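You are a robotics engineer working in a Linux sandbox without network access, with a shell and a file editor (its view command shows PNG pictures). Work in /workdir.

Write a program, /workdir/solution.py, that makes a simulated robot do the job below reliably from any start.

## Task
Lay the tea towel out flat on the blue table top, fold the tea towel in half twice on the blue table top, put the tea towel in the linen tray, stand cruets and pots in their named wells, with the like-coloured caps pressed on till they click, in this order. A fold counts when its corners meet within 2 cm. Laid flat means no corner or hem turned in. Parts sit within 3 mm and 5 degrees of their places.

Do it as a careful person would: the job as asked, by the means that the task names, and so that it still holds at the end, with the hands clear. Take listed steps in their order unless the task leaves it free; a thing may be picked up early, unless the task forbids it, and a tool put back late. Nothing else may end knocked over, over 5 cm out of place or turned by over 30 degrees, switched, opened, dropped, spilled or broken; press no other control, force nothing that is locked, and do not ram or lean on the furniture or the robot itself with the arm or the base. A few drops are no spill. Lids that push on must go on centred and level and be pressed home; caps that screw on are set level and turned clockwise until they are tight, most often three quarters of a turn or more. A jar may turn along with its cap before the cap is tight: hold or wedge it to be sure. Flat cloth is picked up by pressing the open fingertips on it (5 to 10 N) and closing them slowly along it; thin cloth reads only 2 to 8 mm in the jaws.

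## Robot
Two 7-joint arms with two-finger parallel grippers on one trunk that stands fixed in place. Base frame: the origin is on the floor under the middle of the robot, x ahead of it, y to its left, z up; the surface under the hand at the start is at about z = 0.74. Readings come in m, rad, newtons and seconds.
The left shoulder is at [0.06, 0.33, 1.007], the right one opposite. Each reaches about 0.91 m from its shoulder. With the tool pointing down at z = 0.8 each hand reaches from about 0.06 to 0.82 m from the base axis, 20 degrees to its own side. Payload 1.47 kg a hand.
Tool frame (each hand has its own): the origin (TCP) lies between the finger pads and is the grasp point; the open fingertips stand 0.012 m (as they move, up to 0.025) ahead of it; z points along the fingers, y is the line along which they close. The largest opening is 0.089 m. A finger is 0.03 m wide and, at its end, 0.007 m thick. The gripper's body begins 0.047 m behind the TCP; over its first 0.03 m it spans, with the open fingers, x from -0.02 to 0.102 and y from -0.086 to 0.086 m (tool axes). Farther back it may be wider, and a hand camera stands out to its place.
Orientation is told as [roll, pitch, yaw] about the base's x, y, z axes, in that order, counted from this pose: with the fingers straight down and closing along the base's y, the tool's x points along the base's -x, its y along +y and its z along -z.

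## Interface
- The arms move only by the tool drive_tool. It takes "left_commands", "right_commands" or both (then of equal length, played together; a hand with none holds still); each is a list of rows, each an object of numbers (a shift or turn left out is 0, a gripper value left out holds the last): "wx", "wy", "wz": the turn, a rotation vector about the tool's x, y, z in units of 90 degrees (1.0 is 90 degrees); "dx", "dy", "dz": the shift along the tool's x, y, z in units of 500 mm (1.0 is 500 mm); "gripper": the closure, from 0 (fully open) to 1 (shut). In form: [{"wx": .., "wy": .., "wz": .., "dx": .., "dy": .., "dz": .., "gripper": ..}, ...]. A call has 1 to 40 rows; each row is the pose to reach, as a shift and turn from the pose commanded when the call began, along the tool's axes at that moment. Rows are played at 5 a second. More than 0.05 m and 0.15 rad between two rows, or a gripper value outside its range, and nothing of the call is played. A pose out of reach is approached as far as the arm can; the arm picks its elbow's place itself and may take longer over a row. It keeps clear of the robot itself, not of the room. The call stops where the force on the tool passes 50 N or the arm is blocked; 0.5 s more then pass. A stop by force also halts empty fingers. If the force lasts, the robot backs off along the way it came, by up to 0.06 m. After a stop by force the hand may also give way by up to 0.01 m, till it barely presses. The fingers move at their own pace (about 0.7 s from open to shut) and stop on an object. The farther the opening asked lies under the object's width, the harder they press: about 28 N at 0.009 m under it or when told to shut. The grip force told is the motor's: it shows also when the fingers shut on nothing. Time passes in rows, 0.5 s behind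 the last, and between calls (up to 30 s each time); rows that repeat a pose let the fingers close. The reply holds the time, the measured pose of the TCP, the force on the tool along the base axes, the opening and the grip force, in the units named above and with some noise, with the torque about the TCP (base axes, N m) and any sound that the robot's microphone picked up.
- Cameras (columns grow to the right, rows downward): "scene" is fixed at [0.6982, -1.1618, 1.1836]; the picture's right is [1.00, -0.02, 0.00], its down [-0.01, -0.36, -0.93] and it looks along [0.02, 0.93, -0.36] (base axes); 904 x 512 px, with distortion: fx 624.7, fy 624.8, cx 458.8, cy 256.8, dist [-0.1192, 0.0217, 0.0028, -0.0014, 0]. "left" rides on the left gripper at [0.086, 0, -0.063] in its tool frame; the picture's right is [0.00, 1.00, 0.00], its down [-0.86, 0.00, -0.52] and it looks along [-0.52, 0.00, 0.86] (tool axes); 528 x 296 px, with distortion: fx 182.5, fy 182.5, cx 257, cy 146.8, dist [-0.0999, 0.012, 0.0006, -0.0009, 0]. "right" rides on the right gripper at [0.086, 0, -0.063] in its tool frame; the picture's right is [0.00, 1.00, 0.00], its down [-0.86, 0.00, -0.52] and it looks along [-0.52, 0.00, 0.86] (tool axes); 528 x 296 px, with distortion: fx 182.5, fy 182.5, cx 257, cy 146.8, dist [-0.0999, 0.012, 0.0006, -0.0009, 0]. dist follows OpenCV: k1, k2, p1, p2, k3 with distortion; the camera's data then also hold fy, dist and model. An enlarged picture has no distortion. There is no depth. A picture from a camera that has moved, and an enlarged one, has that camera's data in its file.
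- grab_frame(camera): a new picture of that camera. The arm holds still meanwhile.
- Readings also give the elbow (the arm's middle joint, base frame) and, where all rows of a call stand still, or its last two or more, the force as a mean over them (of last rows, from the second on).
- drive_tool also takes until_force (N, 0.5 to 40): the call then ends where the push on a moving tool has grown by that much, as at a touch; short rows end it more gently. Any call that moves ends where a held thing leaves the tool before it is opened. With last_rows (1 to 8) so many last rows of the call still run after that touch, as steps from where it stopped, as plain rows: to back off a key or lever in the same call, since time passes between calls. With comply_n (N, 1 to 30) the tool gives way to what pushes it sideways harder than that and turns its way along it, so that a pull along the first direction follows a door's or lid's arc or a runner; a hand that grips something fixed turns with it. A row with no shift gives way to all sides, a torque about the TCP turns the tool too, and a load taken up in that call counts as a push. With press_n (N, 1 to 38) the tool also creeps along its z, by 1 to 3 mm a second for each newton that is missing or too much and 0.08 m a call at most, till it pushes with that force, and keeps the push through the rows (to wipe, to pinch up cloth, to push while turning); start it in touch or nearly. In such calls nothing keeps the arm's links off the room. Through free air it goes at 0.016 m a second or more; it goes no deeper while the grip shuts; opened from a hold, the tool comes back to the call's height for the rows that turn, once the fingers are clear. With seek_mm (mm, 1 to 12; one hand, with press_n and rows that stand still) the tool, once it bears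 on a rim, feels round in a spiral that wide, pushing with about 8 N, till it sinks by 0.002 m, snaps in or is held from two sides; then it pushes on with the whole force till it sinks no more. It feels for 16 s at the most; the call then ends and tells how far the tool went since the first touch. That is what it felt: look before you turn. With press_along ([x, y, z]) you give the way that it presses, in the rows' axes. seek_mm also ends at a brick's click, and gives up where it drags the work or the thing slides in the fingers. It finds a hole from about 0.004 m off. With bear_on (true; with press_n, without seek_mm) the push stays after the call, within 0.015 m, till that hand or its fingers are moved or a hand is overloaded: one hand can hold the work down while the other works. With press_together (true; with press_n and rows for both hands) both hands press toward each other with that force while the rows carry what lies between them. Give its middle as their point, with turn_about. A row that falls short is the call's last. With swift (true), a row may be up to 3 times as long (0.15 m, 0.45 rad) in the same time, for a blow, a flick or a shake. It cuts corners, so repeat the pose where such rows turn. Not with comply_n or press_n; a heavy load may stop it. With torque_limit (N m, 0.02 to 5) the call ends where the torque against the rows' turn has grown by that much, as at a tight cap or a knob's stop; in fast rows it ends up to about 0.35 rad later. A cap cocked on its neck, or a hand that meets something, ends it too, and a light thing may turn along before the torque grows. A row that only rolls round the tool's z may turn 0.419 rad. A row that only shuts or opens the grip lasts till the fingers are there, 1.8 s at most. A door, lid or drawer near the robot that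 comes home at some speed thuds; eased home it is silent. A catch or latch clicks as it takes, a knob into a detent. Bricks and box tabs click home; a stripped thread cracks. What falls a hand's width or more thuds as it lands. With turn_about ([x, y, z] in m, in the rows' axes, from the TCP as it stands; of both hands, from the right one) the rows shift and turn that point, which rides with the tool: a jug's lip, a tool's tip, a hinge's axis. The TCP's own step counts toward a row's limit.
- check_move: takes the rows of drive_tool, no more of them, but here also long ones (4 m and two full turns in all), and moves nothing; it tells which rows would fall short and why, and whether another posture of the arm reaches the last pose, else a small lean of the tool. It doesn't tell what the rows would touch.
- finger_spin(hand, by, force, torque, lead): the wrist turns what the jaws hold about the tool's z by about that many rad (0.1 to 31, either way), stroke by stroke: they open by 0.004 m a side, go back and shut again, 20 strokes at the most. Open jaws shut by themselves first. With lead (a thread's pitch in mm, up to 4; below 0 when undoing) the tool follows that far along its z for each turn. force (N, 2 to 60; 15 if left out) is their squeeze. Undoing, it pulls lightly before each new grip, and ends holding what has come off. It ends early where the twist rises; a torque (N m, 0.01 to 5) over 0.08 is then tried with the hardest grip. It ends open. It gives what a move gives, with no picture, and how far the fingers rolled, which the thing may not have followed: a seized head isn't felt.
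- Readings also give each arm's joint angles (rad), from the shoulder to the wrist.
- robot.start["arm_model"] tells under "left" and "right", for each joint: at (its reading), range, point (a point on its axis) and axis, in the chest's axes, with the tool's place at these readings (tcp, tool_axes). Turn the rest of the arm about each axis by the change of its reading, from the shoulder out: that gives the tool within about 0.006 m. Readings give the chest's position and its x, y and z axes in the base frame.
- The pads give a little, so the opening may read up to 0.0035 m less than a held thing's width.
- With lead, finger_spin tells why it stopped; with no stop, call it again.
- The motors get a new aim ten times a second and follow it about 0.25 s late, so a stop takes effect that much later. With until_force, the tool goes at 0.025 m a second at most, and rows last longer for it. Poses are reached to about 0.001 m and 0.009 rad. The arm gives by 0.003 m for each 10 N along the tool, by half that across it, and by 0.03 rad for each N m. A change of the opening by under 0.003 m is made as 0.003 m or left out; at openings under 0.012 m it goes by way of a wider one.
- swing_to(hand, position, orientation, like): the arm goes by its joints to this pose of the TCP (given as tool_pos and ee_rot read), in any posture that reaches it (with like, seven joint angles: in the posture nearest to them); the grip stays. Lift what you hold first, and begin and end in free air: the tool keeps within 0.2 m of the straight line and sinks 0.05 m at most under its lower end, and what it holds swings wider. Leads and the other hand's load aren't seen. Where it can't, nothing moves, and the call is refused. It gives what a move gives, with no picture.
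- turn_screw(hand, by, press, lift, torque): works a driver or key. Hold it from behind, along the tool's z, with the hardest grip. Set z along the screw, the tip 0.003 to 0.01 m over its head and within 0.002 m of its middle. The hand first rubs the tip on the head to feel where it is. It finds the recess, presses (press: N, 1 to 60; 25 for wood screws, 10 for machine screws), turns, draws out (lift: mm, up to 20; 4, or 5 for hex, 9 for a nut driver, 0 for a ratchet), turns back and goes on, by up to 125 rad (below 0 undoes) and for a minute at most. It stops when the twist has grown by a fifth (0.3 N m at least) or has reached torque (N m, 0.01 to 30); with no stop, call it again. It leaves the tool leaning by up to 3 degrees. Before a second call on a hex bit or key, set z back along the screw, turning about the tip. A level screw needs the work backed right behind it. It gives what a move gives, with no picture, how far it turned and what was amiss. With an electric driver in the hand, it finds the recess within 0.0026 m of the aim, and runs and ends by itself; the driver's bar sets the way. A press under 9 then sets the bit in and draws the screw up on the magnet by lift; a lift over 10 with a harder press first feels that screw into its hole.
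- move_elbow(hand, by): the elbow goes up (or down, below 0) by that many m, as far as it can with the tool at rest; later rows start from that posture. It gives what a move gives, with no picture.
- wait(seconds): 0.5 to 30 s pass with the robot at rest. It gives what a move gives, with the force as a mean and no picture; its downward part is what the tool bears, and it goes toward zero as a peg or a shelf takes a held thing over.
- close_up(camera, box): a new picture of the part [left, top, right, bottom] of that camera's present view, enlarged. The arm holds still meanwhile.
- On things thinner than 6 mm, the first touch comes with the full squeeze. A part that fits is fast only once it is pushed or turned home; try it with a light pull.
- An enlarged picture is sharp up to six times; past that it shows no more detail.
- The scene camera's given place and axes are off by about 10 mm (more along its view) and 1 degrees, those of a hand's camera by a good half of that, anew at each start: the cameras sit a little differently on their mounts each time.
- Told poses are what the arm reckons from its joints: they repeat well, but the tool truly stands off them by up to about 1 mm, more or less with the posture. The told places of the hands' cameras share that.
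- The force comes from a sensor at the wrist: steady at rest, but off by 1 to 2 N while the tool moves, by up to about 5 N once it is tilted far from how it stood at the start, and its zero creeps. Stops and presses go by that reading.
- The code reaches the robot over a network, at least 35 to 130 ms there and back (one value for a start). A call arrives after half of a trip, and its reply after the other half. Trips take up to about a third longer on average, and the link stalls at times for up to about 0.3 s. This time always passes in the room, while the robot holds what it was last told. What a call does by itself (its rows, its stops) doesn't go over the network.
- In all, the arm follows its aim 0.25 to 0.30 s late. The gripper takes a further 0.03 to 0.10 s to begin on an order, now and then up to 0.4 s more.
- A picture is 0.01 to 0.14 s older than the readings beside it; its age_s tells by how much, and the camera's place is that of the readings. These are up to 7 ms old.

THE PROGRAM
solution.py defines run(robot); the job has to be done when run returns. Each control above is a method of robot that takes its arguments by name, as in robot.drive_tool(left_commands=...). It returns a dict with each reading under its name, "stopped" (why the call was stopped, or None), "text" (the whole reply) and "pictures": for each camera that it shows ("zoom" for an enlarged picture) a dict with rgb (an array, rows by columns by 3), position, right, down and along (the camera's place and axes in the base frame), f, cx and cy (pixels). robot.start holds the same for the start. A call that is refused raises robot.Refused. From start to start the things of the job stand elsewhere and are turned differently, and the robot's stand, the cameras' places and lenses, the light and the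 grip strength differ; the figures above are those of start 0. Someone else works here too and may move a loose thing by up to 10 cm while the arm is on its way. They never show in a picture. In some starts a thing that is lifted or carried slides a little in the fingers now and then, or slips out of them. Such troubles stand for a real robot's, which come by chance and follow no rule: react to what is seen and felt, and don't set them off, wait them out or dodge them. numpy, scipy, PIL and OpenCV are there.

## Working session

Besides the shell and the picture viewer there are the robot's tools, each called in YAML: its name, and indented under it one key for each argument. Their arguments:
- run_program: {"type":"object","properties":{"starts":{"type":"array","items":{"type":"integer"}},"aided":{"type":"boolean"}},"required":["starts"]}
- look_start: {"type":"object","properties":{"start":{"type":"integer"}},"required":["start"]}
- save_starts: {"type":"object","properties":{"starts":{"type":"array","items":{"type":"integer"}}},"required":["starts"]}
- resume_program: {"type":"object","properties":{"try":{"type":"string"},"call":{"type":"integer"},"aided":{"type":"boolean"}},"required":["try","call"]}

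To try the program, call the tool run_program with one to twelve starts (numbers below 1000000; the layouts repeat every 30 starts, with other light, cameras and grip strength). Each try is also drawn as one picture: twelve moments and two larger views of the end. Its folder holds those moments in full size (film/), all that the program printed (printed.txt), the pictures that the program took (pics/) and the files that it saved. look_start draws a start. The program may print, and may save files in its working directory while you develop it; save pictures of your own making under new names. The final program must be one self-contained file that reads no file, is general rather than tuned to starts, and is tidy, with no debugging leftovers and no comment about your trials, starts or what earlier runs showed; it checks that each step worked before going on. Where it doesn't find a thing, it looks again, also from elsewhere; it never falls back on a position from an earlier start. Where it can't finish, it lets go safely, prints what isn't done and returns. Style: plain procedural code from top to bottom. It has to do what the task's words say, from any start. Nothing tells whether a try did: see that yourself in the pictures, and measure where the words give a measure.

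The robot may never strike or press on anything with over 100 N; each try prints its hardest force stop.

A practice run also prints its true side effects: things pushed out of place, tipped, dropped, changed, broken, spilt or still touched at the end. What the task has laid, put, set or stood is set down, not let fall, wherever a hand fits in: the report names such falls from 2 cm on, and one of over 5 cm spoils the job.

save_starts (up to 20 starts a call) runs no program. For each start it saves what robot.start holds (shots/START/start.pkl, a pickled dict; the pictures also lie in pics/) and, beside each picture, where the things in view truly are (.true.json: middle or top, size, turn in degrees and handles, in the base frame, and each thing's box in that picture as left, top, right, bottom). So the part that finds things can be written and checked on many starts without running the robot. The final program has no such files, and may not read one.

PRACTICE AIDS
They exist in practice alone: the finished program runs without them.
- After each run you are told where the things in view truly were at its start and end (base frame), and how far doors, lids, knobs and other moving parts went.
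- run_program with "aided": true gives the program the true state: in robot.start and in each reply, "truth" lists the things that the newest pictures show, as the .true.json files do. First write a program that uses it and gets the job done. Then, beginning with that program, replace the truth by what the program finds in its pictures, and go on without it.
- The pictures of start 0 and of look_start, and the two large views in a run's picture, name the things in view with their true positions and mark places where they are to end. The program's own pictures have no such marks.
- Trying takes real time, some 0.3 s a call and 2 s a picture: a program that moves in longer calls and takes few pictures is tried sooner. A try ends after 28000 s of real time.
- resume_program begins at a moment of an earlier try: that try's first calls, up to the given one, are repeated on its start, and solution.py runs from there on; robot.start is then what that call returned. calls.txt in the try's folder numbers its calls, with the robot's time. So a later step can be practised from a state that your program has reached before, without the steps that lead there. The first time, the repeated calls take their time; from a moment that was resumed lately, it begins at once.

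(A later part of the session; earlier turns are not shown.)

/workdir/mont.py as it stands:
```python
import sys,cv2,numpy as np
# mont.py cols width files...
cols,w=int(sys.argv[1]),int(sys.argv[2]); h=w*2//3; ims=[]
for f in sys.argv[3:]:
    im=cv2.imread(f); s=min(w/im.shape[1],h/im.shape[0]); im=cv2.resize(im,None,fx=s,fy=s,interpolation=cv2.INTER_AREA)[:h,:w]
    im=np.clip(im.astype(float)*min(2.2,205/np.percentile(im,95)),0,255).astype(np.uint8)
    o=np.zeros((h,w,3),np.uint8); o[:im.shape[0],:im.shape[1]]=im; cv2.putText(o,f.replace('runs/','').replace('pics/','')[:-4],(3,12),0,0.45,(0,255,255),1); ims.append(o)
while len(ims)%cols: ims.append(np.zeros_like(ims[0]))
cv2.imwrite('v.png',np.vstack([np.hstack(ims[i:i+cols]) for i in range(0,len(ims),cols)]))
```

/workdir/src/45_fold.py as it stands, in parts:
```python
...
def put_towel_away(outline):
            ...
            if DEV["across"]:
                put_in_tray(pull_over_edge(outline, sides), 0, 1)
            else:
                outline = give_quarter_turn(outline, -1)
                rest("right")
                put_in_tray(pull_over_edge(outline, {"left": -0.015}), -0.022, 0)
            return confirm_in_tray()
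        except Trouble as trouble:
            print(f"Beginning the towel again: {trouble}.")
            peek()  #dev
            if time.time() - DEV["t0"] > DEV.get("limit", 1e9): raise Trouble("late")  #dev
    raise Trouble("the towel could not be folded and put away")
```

run_program:
  starts: [7,12,13,14,15,16,17,18,19,20,26,29]
  aided: true

```text
start 7: the program ran to its end; ended at 545 s after 315 calls; force stops 0; side effects: none; picture: runs/057_start7/film.png
truly, at the start (base frame, m): tea towel middle [0.634, 0.037, 0.758], its own corners [[0.765, 0.062, 0.741], [0.675, 0.086, 0.741], [0.514, -0.063, 0.777], [0.531, -0.071, 0.758]], 22% lying open; blue table top top [0.78, 0.05, 0.74], turned 90.0 degrees; linen tray top [0.695, 0.412, 0.745], turned -174.0 degrees; wooden cruet stand middle [0.734, -0.323, 0.752], turned -91.0 degrees; oil cruet middle [0.601, -0.362, 0.791], turned 176.0 degrees; vinegar cruet middle [0.496, -0.307, 0.791], turned 77.0 degrees; salt pot middle [0.538, -0.413, 0.77], turned -29.0 degrees; pepper pot middle [0.613, -0.167, 0.77], turned -3.0 degrees; green cruet cap middle [0.635, -0.446, 0.75], turned 177.0 degrees; purple cruet cap middle [0.73, -0.172, 0.75], turned 51.0 degrees; red thumb nut middle [0.57, -0.59, 0.748], turned 90.0 degrees; red thumb nut middle [0.66, -0.59, 0.748], turned 90.0 degrees; silver trough middle [0.55, -0.653, 0.748], turned -90.0 degrees
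truly, at the end (base frame, m): tea towel middle [0.699, 0.005, 0.742], its own corners [[0.943, -0.136, 0.741], [0.935, 0.136, 0.741], [0.465, 0.164, 0.741], [0.47, -0.146, 0.741]], 95% lying open; blue table top top [0.78, 0.05, 0.74], turned 90.0 degrees; linen tray top [0.695, 0.412, 0.745], turned -174.0 degrees; wooden cruet stand middle [0.734, -0.323, 0.752], turned -91.0 degrees; oil cruet middle [0.601, -0.362, 0.791], turned 176.0 degrees; vinegar cruet middle [0.487, -0.326, 0.791], turned 77.0 degrees; salt pot middle [0.538, -0.413, 0.77], turned -29.0 degrees; pepper pot middle [0.576, -0.246, 0.77], turned 5.0 degrees; green cruet cap middle [0.635, -0.446, 0.75], turned 177.0 degrees; purple cruet cap middle [0.476, -0.226, 0.75], turned 6.0 degrees; red thumb nut middle [0.57, -0.59, 0.748], turned 90.0 degrees; silver trough middle [0.55, -0.653, 0.748], turned -90.0 degrees

start 12: the program ran to its end; ended at 926 s after 445 calls; force stops 0; side effects: none; picture: runs/057_start12/film.png
truly, at the start (base frame, m): tea towel middle [0.556, -0.058, 0.759], its own corners [[0.676, -0.079, 0.741], [0.598, -0.031, 0.741], [0.411, -0.123, 0.741], [0.451, -0.112, 0.741]], 19% lying open; blue table top top [0.68, -0.05, 0.74], turned 90.0 degrees; linen tray top [0.623, 0.226, 0.745], turned -155.0 degrees; wooden cruet stand middle [0.82, -0.466, 0.752], turned -88.0 degrees; oil cruet middle [0.548, -0.543, 0.791], turned 26.0 degrees; vinegar cruet middle [0.568, -0.238, 0.791], turned 173.0 degrees; salt pot middle [0.417, -0.557, 0.77], turned -13.0 degrees; pepper pot middle [0.376, -0.345, 0.77], turned -36.0 degrees; green cruet cap middle [0.637, -0.319, 0.75], turned 86.0 degrees; purple cruet cap middle [0.435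, -0.344, 0.75], turned 64.0 degrees; linen tray middle [0.623, 0.226, 0.765], turned -155.0 degrees
truly, at the end (base frame, m): tea towel middle [0.681, -0.187, 0.759], its own corners [[0.702, -0.118, 0.787], [0.696, -0.121, 0.773], [0.704, -0.119, 0.773], [0.661, -0.13, 0.788]], 15% lying open; blue table top top [0.68, -0.05, 0.74], turned 90.0 degrees; wooden cruet stand middle [0.82, -0.466, 0.752], turned -88.0 degrees; oil cruet middle [0.548, -0.543, 0.791], turned 26.0 degrees; vinegar cruet middle [0.647, -0.498, 0.791], turned 143.0 degrees; salt pot middle [0.417, -0.557, 0.77], turned -13.0 degrees; pepper pot middle [0.378, -0.428, 0.77], turned -51.0 degrees; green cruet cap middle [0.637, -0.397, 0.75], turned 56.0 degrees; purple cruet cap middle [0.476, -0.397, 0.75], turned 50.0 degrees; red thumb nut middle [0.47, -0.69, 0.748], turned 90.0 degrees; linen tray middle [0.623, 0.226, 0.765], turned -155.0 degrees; silver trough middle [0.45, -0.753, 0.748], turned -90.0 degrees; red thumb nut middle [0.56, -0.69, 0.748], turned 90.0 degrees

start 13: the program ran to its end; ended at 576 s after 300 calls; force stops 0; side effects: none; picture: runs/057_start13/film.png
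truly, at the start (base frame, m): tea towel middle [0.635, 0.026, 0.761], its own corners [[0.75, 0.005, 0.742], [0.688, 0.066, 0.741], [0.501, -0.044, 0.741], [0.584, 0.036, 0.759]], 19% lying open; blue table top top [0.73, 0.0, 0.74], turned 90.0 degrees; linen tray top [0.596, 0.387, 0.745], turned 179.0 degrees; wooden cruet stand middle [0.724, -0.312, 0.752], turned -105.0 degrees; oil cruet middle [0.588, -0.358, 0.791], turned 4.0 degrees; vinegar cruet middle [0.674, -0.149, 0.791], turned 178.0 degrees; salt pot middle [0.528, -0.361, 0.77], turned -103.0 degrees; pepper pot middle [0.445, -0.184, 0.77], turned 138.0 degrees; green cruet cap middle [0.587, -0.493, 0.75], turned 47.0 degrees; purple cruet cap middle [0.432, -0.495, 0.75], turned 85.0 degrees; linen tray middle [0.596, 0.387, 0.765], turned 179.0 degrees
truly, at the end (base frame, m): tea towel middle [0.642, 0.016, 0.742], its own corners [[0.887, -0.126, 0.741], [0.862, 0.146, 0.741], [0.404, 0.173, 0.742], [0.413, -0.141, 0.741]], 95% lying open; blue table top top [0.73, 0.0, 0.74], turned 90.0 degrees; wooden cruet stand middle [0.724, -0.312, 0.752], turned -105.0 degrees; oil cruet middle [0.588, -0.358, 0.791], turned 4.0 degrees; vinegar cruet middle [0.439, -0.307, 0.791], turned 163.0 degrees; salt pot middle [0.528, -0.361, 0.77], turned -103.0 degrees; pepper pot middle [0.498, -0.227, 0.77], turned 138.0 degrees; green cruet cap middle [0.587, -0.493, 0.75], turned 47.0 degrees; purple cruet cap middle [0.432, -0.495, 0.75], turned 85.0 degrees; linen tray middle [0.596, 0.387, 0.765], turned 179.0 degrees; red thumb nut middle [0.52, -0.64, 0.748], turned 90.0 degrees; silver trough middle [0.5, -0.703, 0.748], turned -90.0 degrees

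start 14: the program ran to its end; ended at 880 s after 400 calls; force stops 0; side effects: none; picture: runs/057_start14/film.png
truly, at the start (base frame, m): tea towel middle [0.496, 0.125, 0.758], its own corners [[0.633, 0.071, 0.743], [0.566, 0.152, 0.741], [0.355, 0.06, 0.741], [0.44, 0.146, 0.767]], 23% lying open; blue table top top [0.68, 0.1, 0.74], turned 90.0 degrees; linen tray top [0.657, 0.488, 0.745], turned -178.0 degrees; wooden cruet stand middle [0.667, -0.278, 0.752], turned -86.0 degrees; oil cruet middle [0.455, -0.315, 0.791], turned -127.0 degrees; vinegar cruet middle [0.732, -0.023, 0.791], turned 17.0 degrees; salt pot middle [0.52, -0.219, 0.77], turned -129.0 degrees; pepper pot middle [0.562, -0.091, 0.77], turned -162.0 degrees; green cruet cap middle [0.544, -0.336, 0.75], turned -81.0 degrees; purple cruet cap middle [0.463, -0.173, 0.75], turned 14.0 degrees
truly, at the end (base frame, m): tea towel middle [0.677, 0.047, 0.754], its own corners [[0.659, 0.1, 0.777], [0.69, 0.093, 0.771], [0.666, 0.102, 0.772], [0.67, 0.083, 0.789]], 16% lying open; blue table top top [0.68, 0.1, 0.74], turned 90.0 degrees; linen tray top [0.657, 0.488, 0.745], turned -178.0 degrees; wooden cruet stand middle [0.667, -0.278, 0.752], turned -86.0 degrees; oil cruet middle [0.455, -0.315, 0.791], turned -127.0 degrees; vinegar cruet middle [0.775, -0.408, 0.791], turned -12.0 degrees; salt pot middle [0.52, -0.219, 0.77], turned -129.0 degrees; pepper pot middle [0.374, -0.218, 0.77], turned -177.0 degrees; green cruet cap middle [0.544, -0.336, 0.75], turned -81.0 degrees; purple cruet cap middle [0.463, -0.173, 0.75], turned 14.0 degrees; red thumb nut middle [0.47, -0.54, 0.748], turned 90.0 degrees; silver trough middle [0.45, -0.603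, 0.748], turned -90.0 degrees; silver trough middle [0.45, -0.669, 0.748], turned -90.0 degrees; red thumb nut middle [0.56, -0.54, 0.748], turned 90.0 degrees; silver trough middle [0.45, -0.735, 0.748], turned -90.0 degrees

start 15: the program ran to its end; ended at 1000 s after 474 calls; force stops 0; side effects: none; picture: runs/057_start15/film.png
truly, at the start (base frame, m): tea towel middle [0.495, -0.044, 0.761], its own corners [[0.617, -0.013, 0.742], [0.529, 0.01, 0.741], [0.383, -0.165, 0.742], [0.424, -0.115, 0.751]], 19% lying open; blue table top top [0.68, -0.05, 0.74], turned 90.0 degrees; linen tray top [0.565, 0.278, 0.745], turned -155.0 degrees; wooden cruet stand middle [0.694, -0.486, 0.752], turned -59.0 degrees; oil cruet middle [0.403, -0.569, 0.791], turned -19.0 degrees; vinegar cruet middle [0.482, -0.41, 0.791], turned -45.0 degrees; salt pot middle [0.525, -0.312, 0.77], turned -107.0 degrees; pepper pot middle [0.37, -0.253, 0.77], turned 48.0 degrees; green cruet cap middle [0.537, -0.216, 0.75], turned -70.0 degrees; purple cruet cap middle [0.383, -0.476, 0.75], turned -70.0 degrees; silver trough middle [0.45, -0.753, 0.748], turned -90.0 degrees; red thumb nut middle [0.47, -0.69, 0.748], turned 90.0 degrees; linen tray middle [0.565, 0.278, 0.765], turned -155.0 degrees; silver trough middle [0.45, -0.819, 0.748], turned -90.0 degrees; silver trough middle [0.45, -0.885, 0.748], turned -90.0 degrees; red thumb nut middle [0.56, -0.69, 0.748], turned 90.0 degrees
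truly, at the end (base frame, m): tea towel middle [0.479, -0.032, 0.742], its own corners [[0.32, -0.139, 0.739], [0.63, -0.154, 0.742], [0.632, -0.152, 0.741], [0.32, -0.138, 0.737]], 50% lying open; blue table top top [0.68, -0.05, 0.74], turned 90.0 degrees; wooden cruet stand middle [0.694, -0.486, 0.752], turned -59.0 degrees; oil cruet middle [0.403, -0.569, 0.791], turned -19.0 degrees; vinegar cruet middle [0.484, -0.468, 0.791], turned -45.0 degrees; salt pot middle [0.545, -0.388, 0.77], turned -106.0 degrees; pepper pot middle [0.424, -0.387, 0.77], turned 17.0 degrees; green cruet cap middle [0.623, -0.367, 0.75], turned -83.0 degrees; purple cruet cap middle [0.383, -0.476, 0.75], turned -70.0 degrees; linen tray middle [0.565, 0.278, 0.765], turned -155.0 degrees; red thumb nut middle [0.47, -0.69, 0.748], turned 90.0 degrees; silver trough middle [0.45, -0.753, 0.748], turned -90.0 degrees

start 16: the program ran to its end; ended at 941 s after 451 calls; force stops 0; side effects: none; picture: runs/057_start16/film.png
truly, at the start (base frame, m): tea towel middle [0.57, 0.013, 0.76], its own corners [[0.689, 0.004, 0.741], [0.622, 0.057, 0.741], [0.445, -0.065, 0.744], [0.46, -0.066, 0.742]], 21% lying open; blue table top top [0.68, 0.0, 0.74], turned 90.0 degrees; linen tray top [0.656, 0.33, 0.745], turned -159.0 degrees; wooden cruet stand middle [0.816, -0.368, 0.752], turned -149.0 degrees; oil cruet middle [0.592, -0.351, 0.791], turned 107.0 degrees; vinegar cruet middle [0.418, -0.508, 0.791], turned -172.0 degrees; salt pot middle [0.486, -0.464, 0.77], turned 125.0 degrees; pepper pot middle [0.499, -0.293, 0.77], turned -108.0 degrees; green cruet cap middle [0.602, -0.123, 0.75], turned -125.0 degrees; purple cruet cap middle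 [0.478, -0.161, 0.75], turned -100.0 degrees
truly, at the end (base frame, m): tea towel middle [0.674, -0.033, 0.756], its own corners [[0.63, -0.098, 0.762], [0.648, -0.091, 0.767], [0.64, -0.075, 0.771], [0.643, -0.124, 0.755]], 18% lying open; blue table top top [0.68, 0.0, 0.74], turned 90.0 degrees; wooden cruet stand middle [0.816, -0.368, 0.752], turned -149.0 degrees; oil cruet middle [0.596, -0.369, 0.791], turned 106.0 degrees; vinegar cruet middle [0.418, -0.508, 0.791], turned -172.0 degrees; salt pot middle [0.486, -0.464, 0.77], turned 125.0 degrees; pepper pot middle [0.499, -0.293, 0.77], turned -108.0 degrees; green cruet cap middle [0.604, -0.269, 0.75], turned -95.0 degrees; purple cruet cap middle [0.394, -0.269, 0.75], turned -100.0 degrees; red thumb nut middle [0.47, -0.64, 0.748], turned 90.0 degrees; silver trough middle [0.45, -0.703, 0.748], turned -90.0 degrees; red thumb nut middle [0.56, -0.64, 0.748], turned 90.0 degrees; linen tray middle [0.656, 0.33, 0.765], turned -159.0 degrees

start 17: the program ran to its end; ended at 506 s after 255 calls; force stops 0; side effects: none; picture: runs/057_start17/film.png
truly, at the start (base frame, m): tea towel middle [0.548, -0.056, 0.76], its own corners [[0.67, -0.038, 0.741], [0.579, -0.011, 0.741], [0.434, -0.143, 0.761], [0.506, -0.021, 0.784]], 21% lying open; blue table top top [0.73, -0.05, 0.74], turned 90.0 degrees; linen tray top [0.632, 0.266, 0.745], turned -178.0 degrees; wooden cruet stand middle [0.85, -0.378, 0.752], turned -165.0 degrees; oil cruet middle [0.67, -0.311, 0.791], turned 57.0 degrees; vinegar cruet middle [0.588, -0.254, 0.791], turned -55.0 degrees; salt pot middle [0.545, -0.418, 0.77], turned -154.0 degrees; pepper pot middle [0.472, -0.359, 0.77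], turned -89.0 degrees; green cruet cap middle [0.654, -0.535, 0.75], turned 45.0 degrees; purple cruet cap middle [0.449, -0.203, 0.75], turned -96.0 degrees
truly, at the end (base frame, m): tea towel middle [0.651, 0.257, 0.75], its own corners [[0.552, 0.175, 0.746], [0.553, 0.179, 0.755], [0.55, 0.169, 0.753], [0.555, 0.171, 0.75]], 25% lying open; blue table top top [0.73, -0.05, 0.74], turned 90.0 degrees; linen tray top [0.632, 0.266, 0.745], turned -178.0 degrees; wooden cruet stand middle [0.85, -0.378, 0.752], turned -165.0 degrees; oil cruet middle [0.67, -0.398, 0.791], turned 57.0 degrees; vinegar cruet middle [0.45, -0.459, 0.791], turned -85.0 degrees; salt pot middle [0.545, -0.418, 0.77], turned -154.0 degrees; pepper pot middle [0.472, -0.359, 0.77], turned -89.0 degrees; green cruet cap middle [0.654, -0.535, 0.75], turned 45.0 degrees; purple cruet cap middle [0.558, -0.298, 0.75], turned -110.0 degrees; linen tray middle [0.632, 0.266, 0.765], turned -178.0 degrees; red thumb nut middle [0.52, -0.69, 0.748], turned 90.0 degrees

start 18: the program ran to its end; ended at 691 s after 378 calls; force stops 0; side effects: none; picture: runs/057_start18/film.png
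truly, at the start (base frame, m): tea towel middle [0.498, -0.032, 0.761], its own corners [[0.629, 0.0, 0.741], [0.53, 0.008, 0.741], [0.385, -0.137, 0.741], [0.459, 0.01, 0.77]], 21% lying open; blue table top top [0.63, -0.05, 0.74], turned 90.0 degrees; linen tray top [0.474, 0.238, 0.745], turned -177.0 degrees; wooden cruet stand middle [0.65, -0.475, 0.752], turned 109.0 degrees; oil cruet middle [0.384, -0.455, 0.791], turned -162.0 degrees; vinegar cruet middle [0.516, -0.239, 0.791], turned 43.0 degrees; salt pot middle [0.337, -0.562, 0.77], turned 152.0 degrees; pepper pot middle [0.408, -0.354, 0.77], turned -80.0 degrees; green cruet cap middle [0.346, -0.201, 0.75], turned -87.0 degrees; purple cruet cap middle [0.432, -0.216, 0.75], turned 47.0 degrees; linen tray middle [0.474, 0.238, 0.765], turned -177.0 degrees; red thumb nut middle [0.51, -0.69, 0.748], turned 90.0 degrees; red thumb nut middle [0.42, -0.69, 0.748], turned 90.0 degrees
truly, at the end (base frame, m): tea towel middle [0.533, -0.138, 0.742], its own corners [[0.297, -0.298, 0.741], [0.302, 0.016, 0.746], [0.765, -0.029, 0.741], [0.77, -0.279, 0.742]], 94% lying open; blue table top top [0.63, -0.05, 0.74], turned 90.0 degrees; wooden cruet stand middle [0.65, -0.475, 0.752], turned 109.0 degrees; oil cruet middle [0.384, -0.455, 0.791], turned -162.0 degrees; vinegar cruet middle [0.486, -0.467, 0.791], turned 14.0 degrees; salt pot middle [0.337, -0.562, 0.77], turned 152.0 degrees; pepper pot middle [0.445, -0.378, 0.77], turned -63.0 degrees; green cruet cap middle [0.365, -0.357, 0.75], turned -147.0 degrees; purple cruet cap middle [0.536, -0.348, 0.75], turned 32.0 degrees; linen tray middle [0.474, 0.238, 0.765], turned -177.0 degrees; red thumb nut middle [0.42, -0.69, 0.748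], turned 90.0 degrees; red thumb nut middle [0.51, -0.69, 0.748], turned 90.0 degrees; silver trough middle [0.4, -0.753, 0.748], turned -90.0 degrees

start 19: the program ran to its end; ended at 966 s after 464 calls; force stops 0; side effects: none; picture: runs/057_start19/film.png
truly, at the start (base frame, m): tea towel middle [0.576, -0.07, 0.759], its own corners [[0.671, -0.034, 0.741], [0.591, 0.004, 0.741], [0.494, -0.194, 0.765], [0.504, -0.034, 0.761]], 21% lying open; blue table top top [0.63, -0.05, 0.74], turned 90.0 degrees; linen tray top [0.529, 0.239, 0.745], turned 158.0 degrees; wooden cruet stand middle [0.692, -0.399, 0.752], turned -34.0 degrees; oil cruet middle [0.335, -0.339, 0.791], turned -148.0 degrees; vinegar cruet middle [0.535, -0.387, 0.791], turned 46.0 degrees; salt pot middle [0.433, -0.184, 0.77], turned -46.0 degrees; pepper pot middle [0.451, -0.396, 0.77], turned -7.0 degrees; green cruet cap middle [0.393, -0.523, 0.75], turned -48.0 degrees; purple cruet cap middle [0.545, -0.263, 0.75], turned -84.0 degrees; linen tray middle [0.529, 0.239, 0.765], turned 158.0 degrees
truly, at the end (base frame, m): tea towel middle [0.614, -0.121, 0.76], its own corners [[0.545, -0.06, 0.741], [0.553, -0.066, 0.741], [0.548, -0.21, 0.741], [0.6, -0.11, 0.743]], 16% lying open; blue table top top [0.63, -0.05, 0.74], turned 90.0 degrees; linen tray top [0.529, 0.239, 0.745], turned 158.0 degrees; wooden cruet stand middle [0.692, -0.399, 0.752], turned -34.0 degrees; oil cruet middle [0.335, -0.462, 0.791], turned -177.0 degrees; vinegar cruet middle [0.525, -0.47, 0.791], turned 31.0 degrees; salt pot middle [0.535, -0.37, 0.77], turned -76.0 degrees; pepper pot middle [0.451, -0.396, 0.77], turned -7.0 degrees; green cruet cap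 middle [0.393, -0.523, 0.75], turned -48.0 degrees; purple cruet cap middle [0.365, -0.361, 0.75], turned -115.0 degrees; linen tray middle [0.529, 0.239, 0.765], turned 158.0 degrees; red thumb nut middle [0.42, -0.69, 0.748], turned 90.0 degrees; red thumb nut middle [0.51, -0.69, 0.748], turned 90.0 degrees; silver trough middle [0.4, -0.753, 0.748], turned -90.0 degrees

start 20: the program ran to its end; ended at 576 s after 291 calls; force stops 0; side effects: none; picture: runs/057_start20/film.png
truly, at the start (base frame, m): tea towel middle [0.481, -0.008, 0.76], its own corners [[0.604, -0.033, 0.741], [0.529, 0.022, 0.741], [0.341, -0.067, 0.768], [0.437, 0.007, 0.774]], 20% lying open; blue table top top [0.58, 0.05, 0.74], turned 90.0 degrees; linen tray top [0.544, 0.336, 0.745], turned 165.0 degrees; wooden cruet stand middle [0.664, -0.324, 0.752], turned -177.0 degrees; oil cruet middle [0.476, -0.439, 0.791], turned -9.0 degrees; vinegar cruet middle [0.396, -0.304, 0.791], turned 22.0 degrees; salt pot middle [0.378, -0.374, 0.77], turned 32.0 degrees; pepper pot middle [0.426, -0.191, 0.77], turned 157.0 degrees; green cruet cap middle [0.271, -0.314, 0.75], turned -163.0 degrees; purple cruet cap middle [0.419, -0.124, 0.75], turned 74.0 degrees; linen tray middle [0.544, 0.336, 0.765], turned 165.0 degrees
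truly, at the end (base frame, m): tea towel middle [0.542, 0.351, 0.748], its own corners [[0.676, 0.373, 0.746], [0.671, 0.38, 0.754], [0.675, 0.382, 0.753], [0.677, 0.38, 0.747]], 27% lying open; blue table top top [0.58, 0.05, 0.74], turned 90.0 degrees; linen tray top [0.544, 0.336, 0.745], turned 165.0 degrees; wooden cruet stand middle [0.664, -0.324, 0.752], turned -177.0 degrees; oil cruet middle [0.476, -0.439, 0.791], turned -9.0 degrees; vinegar cruet middle [0.471, -0.351, 0.791], turned 22.0 degrees; salt pot middle [0.378, -0.374, 0.77], turned 32.0 degrees; pepper pot middle [0.4, -0.282, 0.77], turned 158.0 degrees; green cruet cap middle [0.271, -0.314, 0.75], turned -163.0 degrees; purple cruet cap middle [0.498, -0.252, 0.75], turned 92.0 degrees; red thumb nut middle [0.37, -0.59, 0.748], turned 90.0 degrees; red thumb nut middle [0.46, -0.59, 0.748], turned 90.0 degrees; linen tray middle [0.544, 0.336, 0.765], turned 165.0 degrees; silver trough middle [0.35, -0.653, 0.748], turned -90.0 degrees; silver trough middle [0.35, -0.719, 0.748], turned -90.0 degrees; silver trough middle [0.53, -0.653, 0.748], turned -90.0 degrees

start 26: the program ran to its end; ended at 893 s after 420 calls; force stops 0; side effects: none; picture: runs/057_start26/film.png
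truly, at the start (base frame, m): tea towel middle [0.519, -0.026, 0.761], its own corners [[0.641, 0.004, 0.741], [0.551, 0.04, 0.741], [0.452, -0.136, 0.747], [0.424, -0.086, 0.771]], 22% lying open; blue table top top [0.63, 0.05, 0.74], turned 90.0 degrees; linen tray top [0.535, 0.305, 0.745], turned 165.0 degrees; wooden cruet stand middle [0.534, -0.344, 0.752], turned -2.0 degrees; oil cruet middle [0.499, -0.14, 0.791], turned 92.0 degrees; vinegar cruet middle [0.421, -0.274, 0.791], turned 26.0 degrees; salt pot middle [0.378, -0.358, 0.77], turned 165.0 degrees; pepper pot middle [0.375, -0.207, 0.77], turned 173.0 degrees; green cruet cap middle [0.337, -0.454, 0.75], turned 142.0 degrees; purple cruet cap middle [0.321, -0.371, 0.75], turned -49.0 degrees; linen tray middle [0.535, 0.305, 0.765], turned 165.0 degrees
truly, at the end (base frame, m): tea towel middle [0.532, 0.254, 0.766], its own corners [[0.513, 0.117, 0.741], [0.504, 0.15, 0.748], [0.427, 0.24, 0.757], [0.443, 0.217, 0.747]], 27% lying open; blue table top top [0.63, 0.05, 0.74], turned 90.0 degrees; linen tray top [0.535, 0.305, 0.745], turned 165.0 degrees; wooden cruet stand middle [0.534, -0.344, 0.752], turned -2.0 degrees; oil cruet middle [0.686, -0.379, 0.791], turned 62.0 degrees; vinegar cruet middle [0.416, -0.449, 0.791], turned -3.0 degrees; salt pot middle [0.378, -0.358, 0.77], turned 165.0 degrees; pepper pot middle [0.756, -0.308, 0.77], turned 162.0 degrees; green cruet cap middle [0.337, -0.454, 0.75], turned 142.0 degrees; purple cruet cap middle [0.321, -0.371, 0.75], turned -49.0 degrees; red thumb nut middle [0.42, -0.59, 0.748], turned 90.0 degrees; linen tray middle [0.535, 0.305, 0.765], turned 165.0 degrees; silver trough middle [0.4, -0.653, 0.748], turned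 -90.0 degrees; red thumb nut middle [0.51, -0.59, 0.748], turned 90.0 degrees; silver trough middle [0.4, -0.719, 0.748], turned -90.0 degrees

start 29: the program ran to its end; ended at 644 s after 345 calls; force stops 0; side effects: none; picture: runs/057_start29/film.png
truly, at the start (base frame, m): tea towel middle [0.499, -0.068, 0.76], its own corners [[0.609, -0.026, 0.741], [0.517, -0.001, 0.741], [0.415, -0.192, 0.765], [0.416, -0.183, 0.749]], 21% lying open; blue table top top [0.68, -0.05, 0.74], turned 90.0 degrees; linen tray top [0.559, 0.203, 0.745], turned -152.0 degrees; wooden cruet stand middle [0.765, -0.285, 0.752], turned 178.0 degrees; oil cruet middle [0.47, -0.18, 0.791], turned 179.0 degrees; vinegar cruet middle [0.453, -0.252, 0.791], turned -74.0 degrees; salt pot middle [0.437, -0.474, 0.77], turned 144.0 degrees; pepper pot middle [0.421, -0.571, 0.77], turned -100.0 degrees; green cruet cap middle [0.604, -0.396, 0.75], turned 166.0 degrees; purple cruet cap middle [0.62, -0.281, 0.75], turned 101.0 degrees; linen tray middle [0.559, 0.203, 0.765], turned -152.0 degrees
truly, at the end (base frame, m): tea towel middle [0.608, -0.032, 0.76], its own corners [[0.716, -0.063, 0.743], [0.696, -0.055, 0.744], [0.488, -0.085, 0.741], [0.511, -0.12, 0.744]], 19% lying open; blue table top top [0.68, -0.05, 0.74], turned 90.0 degrees; linen tray top [0.559, 0.203, 0.745], turned -152.0 degrees; wooden cruet stand middle [0.765, -0.285, 0.752], turned 178.0 degrees; oil cruet middle [0.703, -0.441, 0.791], turned 149.0 degrees; vinegar cruet middle [0.534, -0.46, 0.791], turned -119.0 degrees; salt pot middle [0.437, -0.474, 0.77], turned 144.0 degrees; pepper pot middle [0.421, -0.571, 0.77], turned -100.0 degrees; green cruet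 cap middle [0.604, -0.396, 0.75], turned 166.0 degrees; purple cruet cap middle [0.513, -0.351, 0.75], turned 104.0 degrees; linen tray middle [0.559, 0.203, 0.765], turned -152.0 degrees; red thumb nut middle [0.47, -0.69, 0.748], turned 90.0 degrees; silver trough middle [0.45, -0.753, 0.748], turned -90.0 degrees
```

```bash
cd /workdir; for s in 7 12 13 14 15 16 17 18 19 20 26 29; do echo "== $s"; grep -E "^(STAGE|Beginning|FIT|MATCH|OVERHANG|GRIP|Stopped|Going|AIM)" runs/057_start$s/log.txt | sed -e 's/np.float64//g' -e 's/Beginning the towel again:/!!/' -e 's/STAGE /#/' -e 's/{.*}//' | cut -c1-90 | tr '\n' '|' | sed 's/  */ /g' | cut -c1-1700; echo; done
```

```text
== 7
#flatten|!! the towel's opposite corners were not found.|#flatten|FIT [468. 303.] [ 8. 16. 18. 29.] [-25. 6.]|MATCH [[473, 10], [470, -28]] max 564|!! the towel does not lie flat.|Stopped: late.|MATCH [[473, 10], [470, -28]] max 564|

== 12
#flatten|FIT [471. 311.] [ 9. 6. 15. 6.] [-14. 5.]|MATCH [[473, -20], [473, -36]] max 569|#fold1|GRIP [0.0024, 0.0024]|FIT [240. 325.] [13. 8. 0. 5.] [-12. 11.]|MATCH [[4, -25], [-32, -23]] max 339|!! the corners of the first fold do not meet.|#flatten|FIT [469. 310.] [10. 8. 16. 6.] [-13. 6.]|MATCH [[475, -13], [465, -4]] max 569|#fold1|GRIP [0.0024, 0.0024]|FIT [238. 317.] [6. 6. 3. 2.] [-6. 7.]|MATCH [[-28, -9], [0, -15]] max 328|#fold2|OVERHANG [(6.7), (8.2)] 0.3264999999999981|MATCH [[10, -28], [16, 0]] max 328|GRIP [0.0029, 0.0024]|AIM 1.211270967685195 0.13184017|FIT [163. 248.] [ 1. 3. 4. 10.] [-8. 10.]|MATCH [[-16, -26], [16, 1]] max 40|#tray|OVERHANG [(9.7)] 0.32874999999999754|MATCH [[-27, 20], [-1, -15]] max 41|GRIP [0.0036]|Going on without a swing: swing_to was refused (it found no way there; nothing moved).|!! stopped in row 21 (left hand): the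 arm was blocked (forearm on something outside); the |Stopped: late.|MATCH [[41, 12], [-8, -2]] max 44|

== 13
#flatten|!! no corner of the towel lies free.|#flatten|FIT [468. 299.] [ 7. 10. 27. 18.] [-31. 0.]|MATCH [[-473, 3], [-465, -57]] max 554|!! the towel does not lie flat.|#flatten|FIT [463. 303.] [ 9. 15. 16. 29.] [-34. 7.]|MATCH [[474, 15], [458, -27]] max 568|!! the towel does not lie flat.|Stopped: late.|MATCH [[474, 15], [458, -27]] max 568|

== 14
#flatten|FIT [471. 304.] [ 5. 12. 8. 17.] [-14. 2.]|MATCH [[-472, -6], [-472, 17]] max 566|#fold1|GRIP [0.0023, 0.0023]|FIT [235. 312.] [ 5. 7. 14. 3.] [-11. 2.]|MATCH [[-5, 2], [-3, 0]] max 317|#fold2|OVERHANG [(4.8), (18.3)] 0.3304999999999985|MATCH [[0, -3], [-2, -2]] max 317|OVERHANG [(13.8), (21.2)] 0.3307499999999983|MATCH [[-1, -3], [-2, -2]] max 315|GRIP [0.0023, 0.0032]|AIM -1.7631157567813744 0.106731355|FIT [159. 239.] [4. 1. 6. 4.] [-5. 5.]|MATCH [[-1, -3], [5, -2]] max 11|#tray|OVERHANG [(16.7)] 0.32999999999999774|MATCH [[-3, 0], [-1, -4]] max 11|GRIP [0.0048]|Going on without a swing: swing_to was refused (it found no way there; nothing moved).|!! stopped in row 21 (left hand): the arm was blocked (forearm on something outside); the |#flatten|FIT [471. 304.] [ 6. 10. 11. 17.] [-17. 3.]|MATCH [[-468, 29], [-474, 7]] max 567|#fold1|GRIP [0.0023, 0.0023]|FIT [236. 321.] [7. 9. 2. 3.] [-6. 7.]|MATCH [[2, 15], [-10, 17]] max 332|#fold2|OVERHANG [(12.2), (15.3)] 0.33024999999999693|MATCH [[-13, 1], [-16, -8]] max 331|GRIP [0.0029, 0.0023]|AIM -0.852612736170812 0.11020901|FIT [162. 239.] [5. 1. 7. 1.] [-7. 4.]|MATCH [[20, -1], [-16, -7]] max 20|#tray|OVERHANG [(18.3)] 0.33099999999999635|MATCH [[2, -21], [-7, 16]] max 21|GRIP [0.0044]|Going on without a swing: swing_to was refused (it found no way there; nothing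 moved).|!! stopped in row 21 (left hand): the arm was blocked (forearm on something outside); the |Stopped: late.|MATCH [[-11, 17], [24, -9]] max 32|

== 15
#flatten|FIT [469. 311.] [ 9. 6. 17. 5.] [-12. 3.]|MATCH [[469, -22], [473, -32]] max 571|#fold1|GRIP [0.0024, 0.0024]|FIT [236. 313.] [6. 4. 4. 5.] [-5. 3.]|MATCH [[3, -2], [-1, 0]] max 318|#fold2|OVERHANG [(3.7), (0.7)] 0.3304999999999985|MATCH [[2, 3], [1, -1]] max 319|OVERHANG [(8.3), (8.2)] 0.3292499999999983|MATCH [[2, 2], [1, -1]] max 319|GRIP [0.0027, 0.0027]|AIM -0.6263510670915764 0.12942724|FIT [161. 238.] [1. 1. 4. 1.] [-2. 4.]|MATCH [[1, 3], [-9, -1]] max 9|#tray|OVERHANG [(11.2), (11.2)] 0.33124999999999793|MATCH [[2, 4], [-9, -1]] max 9|GRIP [0.0121]|Going on without a swing: swing_to was refused (it found no way there; nothing moved).|!! stopped in row 5 (left hand): the arm was blocked (forearm on something outside); the c|#flatten|FIT [467. 311.] [12. 9. 13. 5.] [-11. 4.]|MATCH [[-475, 30], [-470, 21]] max 569|#fold1|GRIP [0.0024, 0.0024]|FIT [236. 315.] [6. 5. 1. 1.] [-4. 1.]|MATCH [[-1, 0], [-2, 2]] max 316|#fold2|OVERHANG [(-14.3), (6.7)] 0.33074999999999716|MATCH [[0, -1], [-3, -2]] max 316|OVERHANG [(5.2), (18.8)] 0.32949999999999696|MATCH [[0, -2], [-3, -2]] max 314|OVERHANG [(9.7), (20.2)] 0.32974999999999677|MATCH [[0, -1], [-2, -2]] max 312|!! the towel could not be drawn over the table's edge.|Stopped: late.|MATCH [[0, -1], [-2, -2]] max 312|

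== 16
#flatten|FIT [474. 307.] [13. 8. 18. 13.] [-17. 6.]|MATCH [[466, -2], [472, 25]] max 567|#fold1|GRIP [0.0024, 0.0024]|FIT [238. 318.] [7. 4. 2. 3.] [-6. 5.]|MATCH [[-2, 9], [3, 8]] max 324|#fold2|OVERHANG [(9.7), (9.7)] 0.3304999999999985|MATCH [[-9, -2], [-8, 3]] max 325|GRIP [0.0027, 0.0027]|AIM 1.6821004031556441 0.12223088|FIT [162. 241.] [2. 3. 1. 3.] [-2. 7.]|MATCH [[0, 1], [-8, 3]] max 9|#tray|OVERHANG [(12.7)] 0.32974999999999793|MATCH [[1, 0], [3, 7]] max 9|GRIP [0.0051]|Going on without a swing: swing_to was refused (it found no way there; nothing moved).|!! stopped in row 18 (left hand): the arm was blocked (forearm on something outside); the |#flatten|FIT [472. 307.] [ 4. 10. 9. 12.] [-12. 6.]|MATCH [[-470, 25], [-471, 10]] max 570|#fold1|GRIP [0.0024, 0.0024]|FIT [237. 318.] [3. 6. 1. 2.] [-6. 4.]|MATCH [[-3, 8], [-5, 12]] max 325|#fold2|OVERHANG [(11.2), (9.8)] 0.32924999999999716|MATCH [[-6, -4], [-13, -4]] max 325|GRIP [0.0031, 0.0027]|AIM 0.02347095478700112 0.12406446|FIT [162. 242.] [3. 3. 4. 0.] [-3. 7.]|MATCH [[15, -3], [-11, -3]] max 19|#tray|OVERHANG [(11.3)] 0.3299999999999966|MATCH [[-3, -15], [-2, 12]] max 18|GRIP [0.0048]|Going on without a swing: swing_to was refused (it found no way there; nothing moved).|!! stopped in row 18 (left hand): the arm was blocked (forearm on something outside); the |Stopped: late.|MATCH [[-13, 26], [8, -16]] max 49|

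== 17
#flatten|FIT [469. 308.] [11. 6. 21. 7.] [-18. 3.]|MATCH [[469, -11], [474, -28]] max 571|#fold1|GRIP [0.0024, 0.0024]|FIT [236. 313.] [5. 6. 6. 1.] [-6. 3.]|MATCH [[0, 1], [0, 6]] max 319|#fold2|OVERHANG [(12.8), (8.2)] 0.37999999999999856|MATCH [[-1, -1], [-4, 0]] max 319|GRIP [0.0024, 0.0024]|AIM 0.6006686018483407 0.11934296|FIT [160. 238.] [1. 3. 5. 0.] [-3. 4.]|MATCH [[-1, 0], [-4, 0]] max 6|#tray|OVERHANG [(12.7), (14.2)] 0.3804999999999982|MATCH [[-1, 0], [-5, 0]] max 7|GRIP [0.0103]|Going on without a swing: swing_to was refused (it found no way there; nothing moved).|FIT [164. 231.] [7. 9. 5. 8.] [-9. 8.]|MATCH [[-3, 4], [3, 10]] max 10|#items|MATCH [[-3, 4], [3, 10]] max 10|

== 18
#flatten|FIT [474. 300.] [10. 10. 31. 12.] [-36. 5.]|MATCH [[465, 45], [471, 7]] max 568|!! the towel does not lie flat.|#flatten|FIT [472. 302.] [ 9. 8. 16. 32.] [-32. 4.]|MATCH [[-451, 61], [-472, -2]] max 561|!! the towel does not lie flat.|#flatten|FIT [470. 301.] [ 9. 7. 20. 26.] [-30. 1.]|MATCH [[-473, -19], [-463, 45]] max 553|!! the towel does not lie flat.|Stopped: late.|MATCH [[-473, -19], [-463, 45]] max 553|

== 19
#flatten|FIT [477. 307.] [ 4. 6. 16. 5.] [-15. 4.]|MATCH [[472, 11], [469, -4]] max 566|#fold1|GRIP [0.0026, 0.0026]|FIT [240. 316.] [2. 3. 4. 2.] [-4. 4.]|MATCH [[1, -1], [1, 3]] max 319|#fold2|OVERHANG [(6.8), (9.7)] 0.27949999999999847|MATCH [[1, 1], [-1, 1]] max 318|GRIP [0.0026, 0.0026]|AIM -1.979130636216027 0.13045274|FIT [163. 242.] [1. 1. 1. 2.] [-1. 7.]|MATCH [[0, 2], [-20, 1]] max 20|#tray|OVERHANG [(11.3), (12.7)] 0.2799999999999981|MATCH [[1, 2], [-20, 0]] max 20|GRIP [0.0058]|Going on without a swing: swing_to was refused (it found no way there; nothing moved).|!! stopped in row 5 (left hand): the arm was blocked (forearm on something outside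); the c|#flatten|FIT [477. 308.] [ 7. 8. 16. 8.] [-14. 4.]|MATCH [[470, 15], [467, -2]] max 564|#fold1|GRIP [0.0026, 0.0026]|FIT [237. 317.] [5. 2. 4. 3.] [-5. 5.]|MATCH [[2, -2], [1, 0]] max 317|#fold2|OVERHANG [(3.8), (3.7)] 0.2794999999999973|MATCH [[1, 0], [0, 2]] max 316|GRIP [0.0019, 0.0026]|AIM -0.9205720536878061 0.1306468|FIT [161. 241.] [1. 1. 1. 3.] [-2. 6.]|MATCH [[0, 1], [-9, 3]] max 9|#tray|OVERHANG [(12.7), (11.2)] 0.2799999999999969|MATCH [[0, 2], [-9, 2]] max 9|GRIP [0.0112]|Going on without a swing: swing_to was refused (it found no way there; nothing moved).|!! stopped in row 7 (left hand): the arm was blocked (forearm on something outside); the c|Stopped: late.|MATCH [[-51, 54], [15, 143]] max 150|

== 20
#flatten|FIT [475. 309.] [ 6. 5. 14. 7.] [-12. 4.]|MATCH [[470, 21], [471, 3]] max 567|#fold1|GRIP [0.0023, 0.0023]|FIT [237. 315.] [2. 5. 4. 2.] [-6. 5.]|MATCH [[0, 2], [2, 3]] max 320|#fold2|OVERHANG [(8.3), (6.8)] 0.22849999999999843|MATCH [[-2, 0], [-3, 1]] max 319|GRIP [0.0029, 0.0029]|AIM 0.867458541322847 0.11770356|FIT [162. 240.] [3. 2. 1. 1.] [-2. 5.]|MATCH [[-2, 1], [-4, 3]] max 5|#tray|OVERHANG [(11.2)] 0.22924999999999784|MATCH [[1, 2], [2, 5]] max 5|GRIP [0.0044]|FIT [162. 242.] [1. 2. 1. 2.] [-3. 5.]|MATCH [[-1, -7], [-4, -2]] max 9|#items|MATCH [[-1, -7], [-4, -2]] max 9|

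== 26
#flatten|FIT [473. 303.] [ 8. 5. 13. 10.] [-16. 3.]|MATCH [[471, 18], [472, 5]] max 568|#fold1|GRIP [0.0023, 0.0023]|FIT [236. 312.] [6. 5. 9. 5.] [-8. 4.]|MATCH [[1, -1], [2, 0]] max 318|#fold2|OVERHANG [(16.7), (16.7)] 0.27799999999999847|MATCH [[1, 2], [0, 2]] max 317|GRIP [0.0027, 0.0027]|AIM 1.7036368289588353 0.12286543|FIT [158. 240.] [5. 1. 2. 2.] [-4. 5.]|MATCH [[1, 1], [-8, 2]] max 9|#tray|OVERHANG [(18.2), (19.7)] 0.2799999999999981|MATCH [[1, 2], [-7, 2]] max 9|GRIP [0.0122]|!! the towel is not wholly in the tray.|#flatten|FIT [471. 304.] [ 8. 9. 19. 12.] [-20. 2.]|MATCH [[-468, -33], [-470, -8]] max 567|#fold1|GRIP [0.0023, 0.0023]|FIT [236. 316.] [5. 7. 6. 2.] [-6. 4.]|MATCH [[-1, -10], [-2, -7]] max 325|#fold2|OVERHANG [(12.2), (16.7)] 0.2779999999999973|MATCH [[9, -1], [6, -3]] max 323|GRIP [0.0027, 0.0027]|AIM 1.7070030600101802 0.121608004|FIT [163. 238.] [3. 3. 3. 3.] [-3. 5.]|MATCH [[9, -1], [2, -3]] max 17|#tray|OVERHANG [(18.2), (18.2)] 0.2799999999999969|MATCH [[9, -2], [2, -3]] max 17|GRIP [0.0133]|!! the towel is not wholly in the tray.|Stopped: late.|MATCH [[70, -100], [77, -90]] max 150|

== 29
#flatten|FIT [474. 292.] [ 9. 5. 26. 20.] [-24. 5.]|MATCH [[469, 28], [470, -10]] max 560|!! the towel does not lie flat.|#flatten|!! the towel's opposite corners were not found.|Stopped: late.|MATCH [[213, -2], [208, -28]] max 229|
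```

```bash
cd /workdir && cat t/os.py; python3 t/os.py 057 7,12,13,14,15,16,17,18,19,20,26,29 '^FIT \[4' -1 7 290
```

```text
# os.py run starts regex which(-1 last o-picture before the match) cols width
import sys,re,glob,subprocess,os,cv2
run,starts,rx=sys.argv[1],sys.argv[2].split(','),sys.argv[3]; offs=[int(x) for x in sys.argv[4].split(',')]; files=[]
for s in starts:
    d=f'runs/{run}_start{s}'; n=0; hits=[]
    for l in open(d+'/log.txt'):
        m=re.match(r'(\d+) ',l)
        if m: n=int(m.group(1))
        if re.search(rx,l): hits.append(n)
    pics=sorted(glob.glob(d+'/o[0-9]*.png'),key=lambda p:int(p.split('/o')[-1][:-4])); nums=[int(p.split('/o')[-1][:-4]) for p in pics]
    for n in hits[:int(os.environ.get('N',9))]:
        i=next((k for k,x in enumerate(nums) if x>n+1),len(nums))
        for o in offs:
            p=pics[max(0,min(i+o,len(pics)-1))]; im=cv2.imread(p); cv2.putText(im,f'{s}:{p.split("/o")[-1][:-4]}',(5,25),0,0.9,(255,255,255),2)
            q=f'/tmp/os{len(files)}.png'; cv2.imwrite(q,im); files.append(q)
subprocess.run(['python3','mont.py',sys.argv[5],sys.argv[6]]+files)
```

View /workdir/v.png

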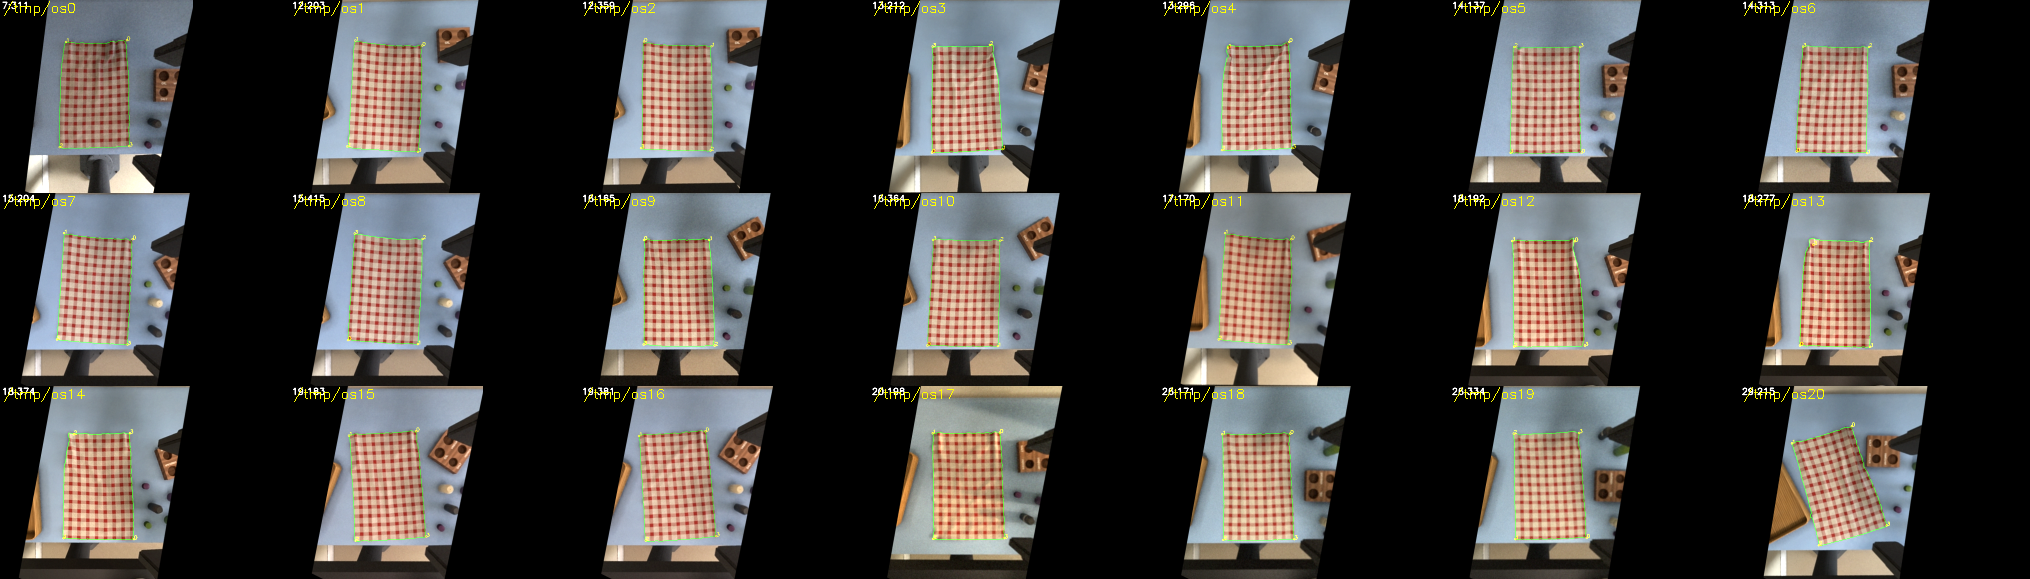

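```bash
cd /workdir && cat > t/farc.py <<'EOF'
import sys,re,glob,cv2,numpy as np
run=sys.argv[1]; rows=[]
for s in sys.argv[2].split(','):
    d=f'runs/{run}_start{s}'; n=0
    pics=sorted(glob.glob(d+'/pics/*_zoom.png'))
    for l in open(d+'/log.txt'):
        m=re.match(r'(\d+) ',l)
        if m: n=int(m.group(1))
        if re.match(r'FIT \[4',l):
            o=sorted(glob.glob(d+'/o[0-9]*.png'),key=lambda p:abs(int(p.split('/o')[-1][:-4])-n))[0]
            im=cv2.imread(o); g=(im[...,1]==255)&(im[...,0]==0)&(im[...,2]==0); ys,xs=np.nonzero(g); top=ys.min(); cx=int(xs[ys<top+100].mean())
            c=cv2.resize(im[top-15:top+115,cx-125:cx+125],None,fx=2.5,fy=2.5,interpolation=cv2.INTER_CUBIC); cv2.putText(c,f'{s}:{n} '+l[4:45],(5,20),0,0.6,(255,255,255),2); rows.append(c)
k=3
while len(rows)%k: rows.append(rows[0]*0)
cv2.imwrite('v.png',np.vstack([np.hstack(rows[i:i+k]) for i in range(0,len(rows),k)]))
EOF
python3 t/farc.py 057 7,13,18,29,26,16,17; for s in 7 13 18 29 26 16 17 12 15; do echo -n "$s: "; grep -E "^(span|FIT \[4)" runs/057_start$s/log.txt | grep -B1 FIT | grep span | cut -c1-10,24-50 | tr '\n' '|'; echo; done; echo; for s in 7 12 13 14 15 16 17 19 20 26 29; do echo -n "$s: "; grep -E "^(span|FIT \[4)" runs/056_start$s/log.txt | grep -B1 FIT | grep -v '^--'| sed -E 's/(span .....)[0-9]*/\1/' | tr '\n' '|'; echo; done
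```

```text
7: span 0.2262 [0.0024, 0.0024]|
13: span 0.2257 [0.0024, 0.0024]|span 0.2253 [0.0024, 0.0024]|
18: span 0.2258 [0.0023, 0.0023]|span 0.2263 [0.0023, 0.0023]|span 0.2264 [0.0023, 0.0023]|
29: span 0.2105 [0.0027, 0.0024]|
26: span 0.226 [0.0027, 0.0023]|span 0.2264 [0.0027, 0.0023]|
16: span 0.226 [0.0024, 0.0027]|span 0.227 [0.0024, 0.0024]|
17: span 0.2265 [0.0024, 0.0024]|
12: span 0.2265 [0.0029, 0.0024]|span 0.226 [0.0029, 0.0029]|
15: span 0.2257 [0.0024, 0.0024]|span 0.2267 [0.0024, 0.0024]|

7: span 0.227 [0.0024, 0.0024]|FIT [469. 308.] [ 7. 13.  9. 16.] [-15.   7.]|
12: span 0.226 [0.0024, 0.0029]|FIT [466. 301.] [11.  9. 22. 22.] [-29.   1.]|span 0.227 [0.0032, 0.0032]|FIT [466. 304.] [13.  9. 18. 13.] [-17.   4.]|
13: span 0.225 [0.0024, 0.0024]|FIT [470. 305.] [ 7. 11. 13. 13.] [-13.   4.]|
14: span 0.225 [0.0023, 0.0023]|FIT [472. 305.] [ 3. 11. 10. 20.] [-16.   4.]|
15: span 0.226 [0.0024, 0.0024]|FIT [471. 305.] [ 9.  5. 17.  8.] [-15.   3.]|
16: span 0.226 [0.0024, 0.0024]|FIT [472. 306.] [12.  5. 16.  8.] [-22.   5.]|
17: span 0.226 [0.0024, 0.0024]|FIT [466. 303.] [ 9.  8. 21. 12.] [-20.   3.]|
19: span 0.226 [0.0026, 0.0026]|FIT [476. 311.] [ 2.  5.  5. 43.] [-33.  12.]|span 0.222 [0.0026, 0.0026]|FIT [458. 314.] [10. 17. 51.  9.] [-41.   9.]|
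20: span 0.227 [0.0023, 0.0031]|FIT [472. 307.] [ 7.  8. 13. 10.] [-10.   2.]|span 0.226 [0.0023, 0.0023]|FIT [471. 299.] [ 8.  7. 23. 33.] [-37.  13.]|
26: span 0.226 [0.0027, 0.003]|FIT [471. 301.] [ 5.  7. 21. 32.] [-35.  10.]|span 0.226 [0.0027, 0.0027]|FIT [470. 305.] [ 9.  7. 13. 14.] [-14.   0.]|
29: 
```

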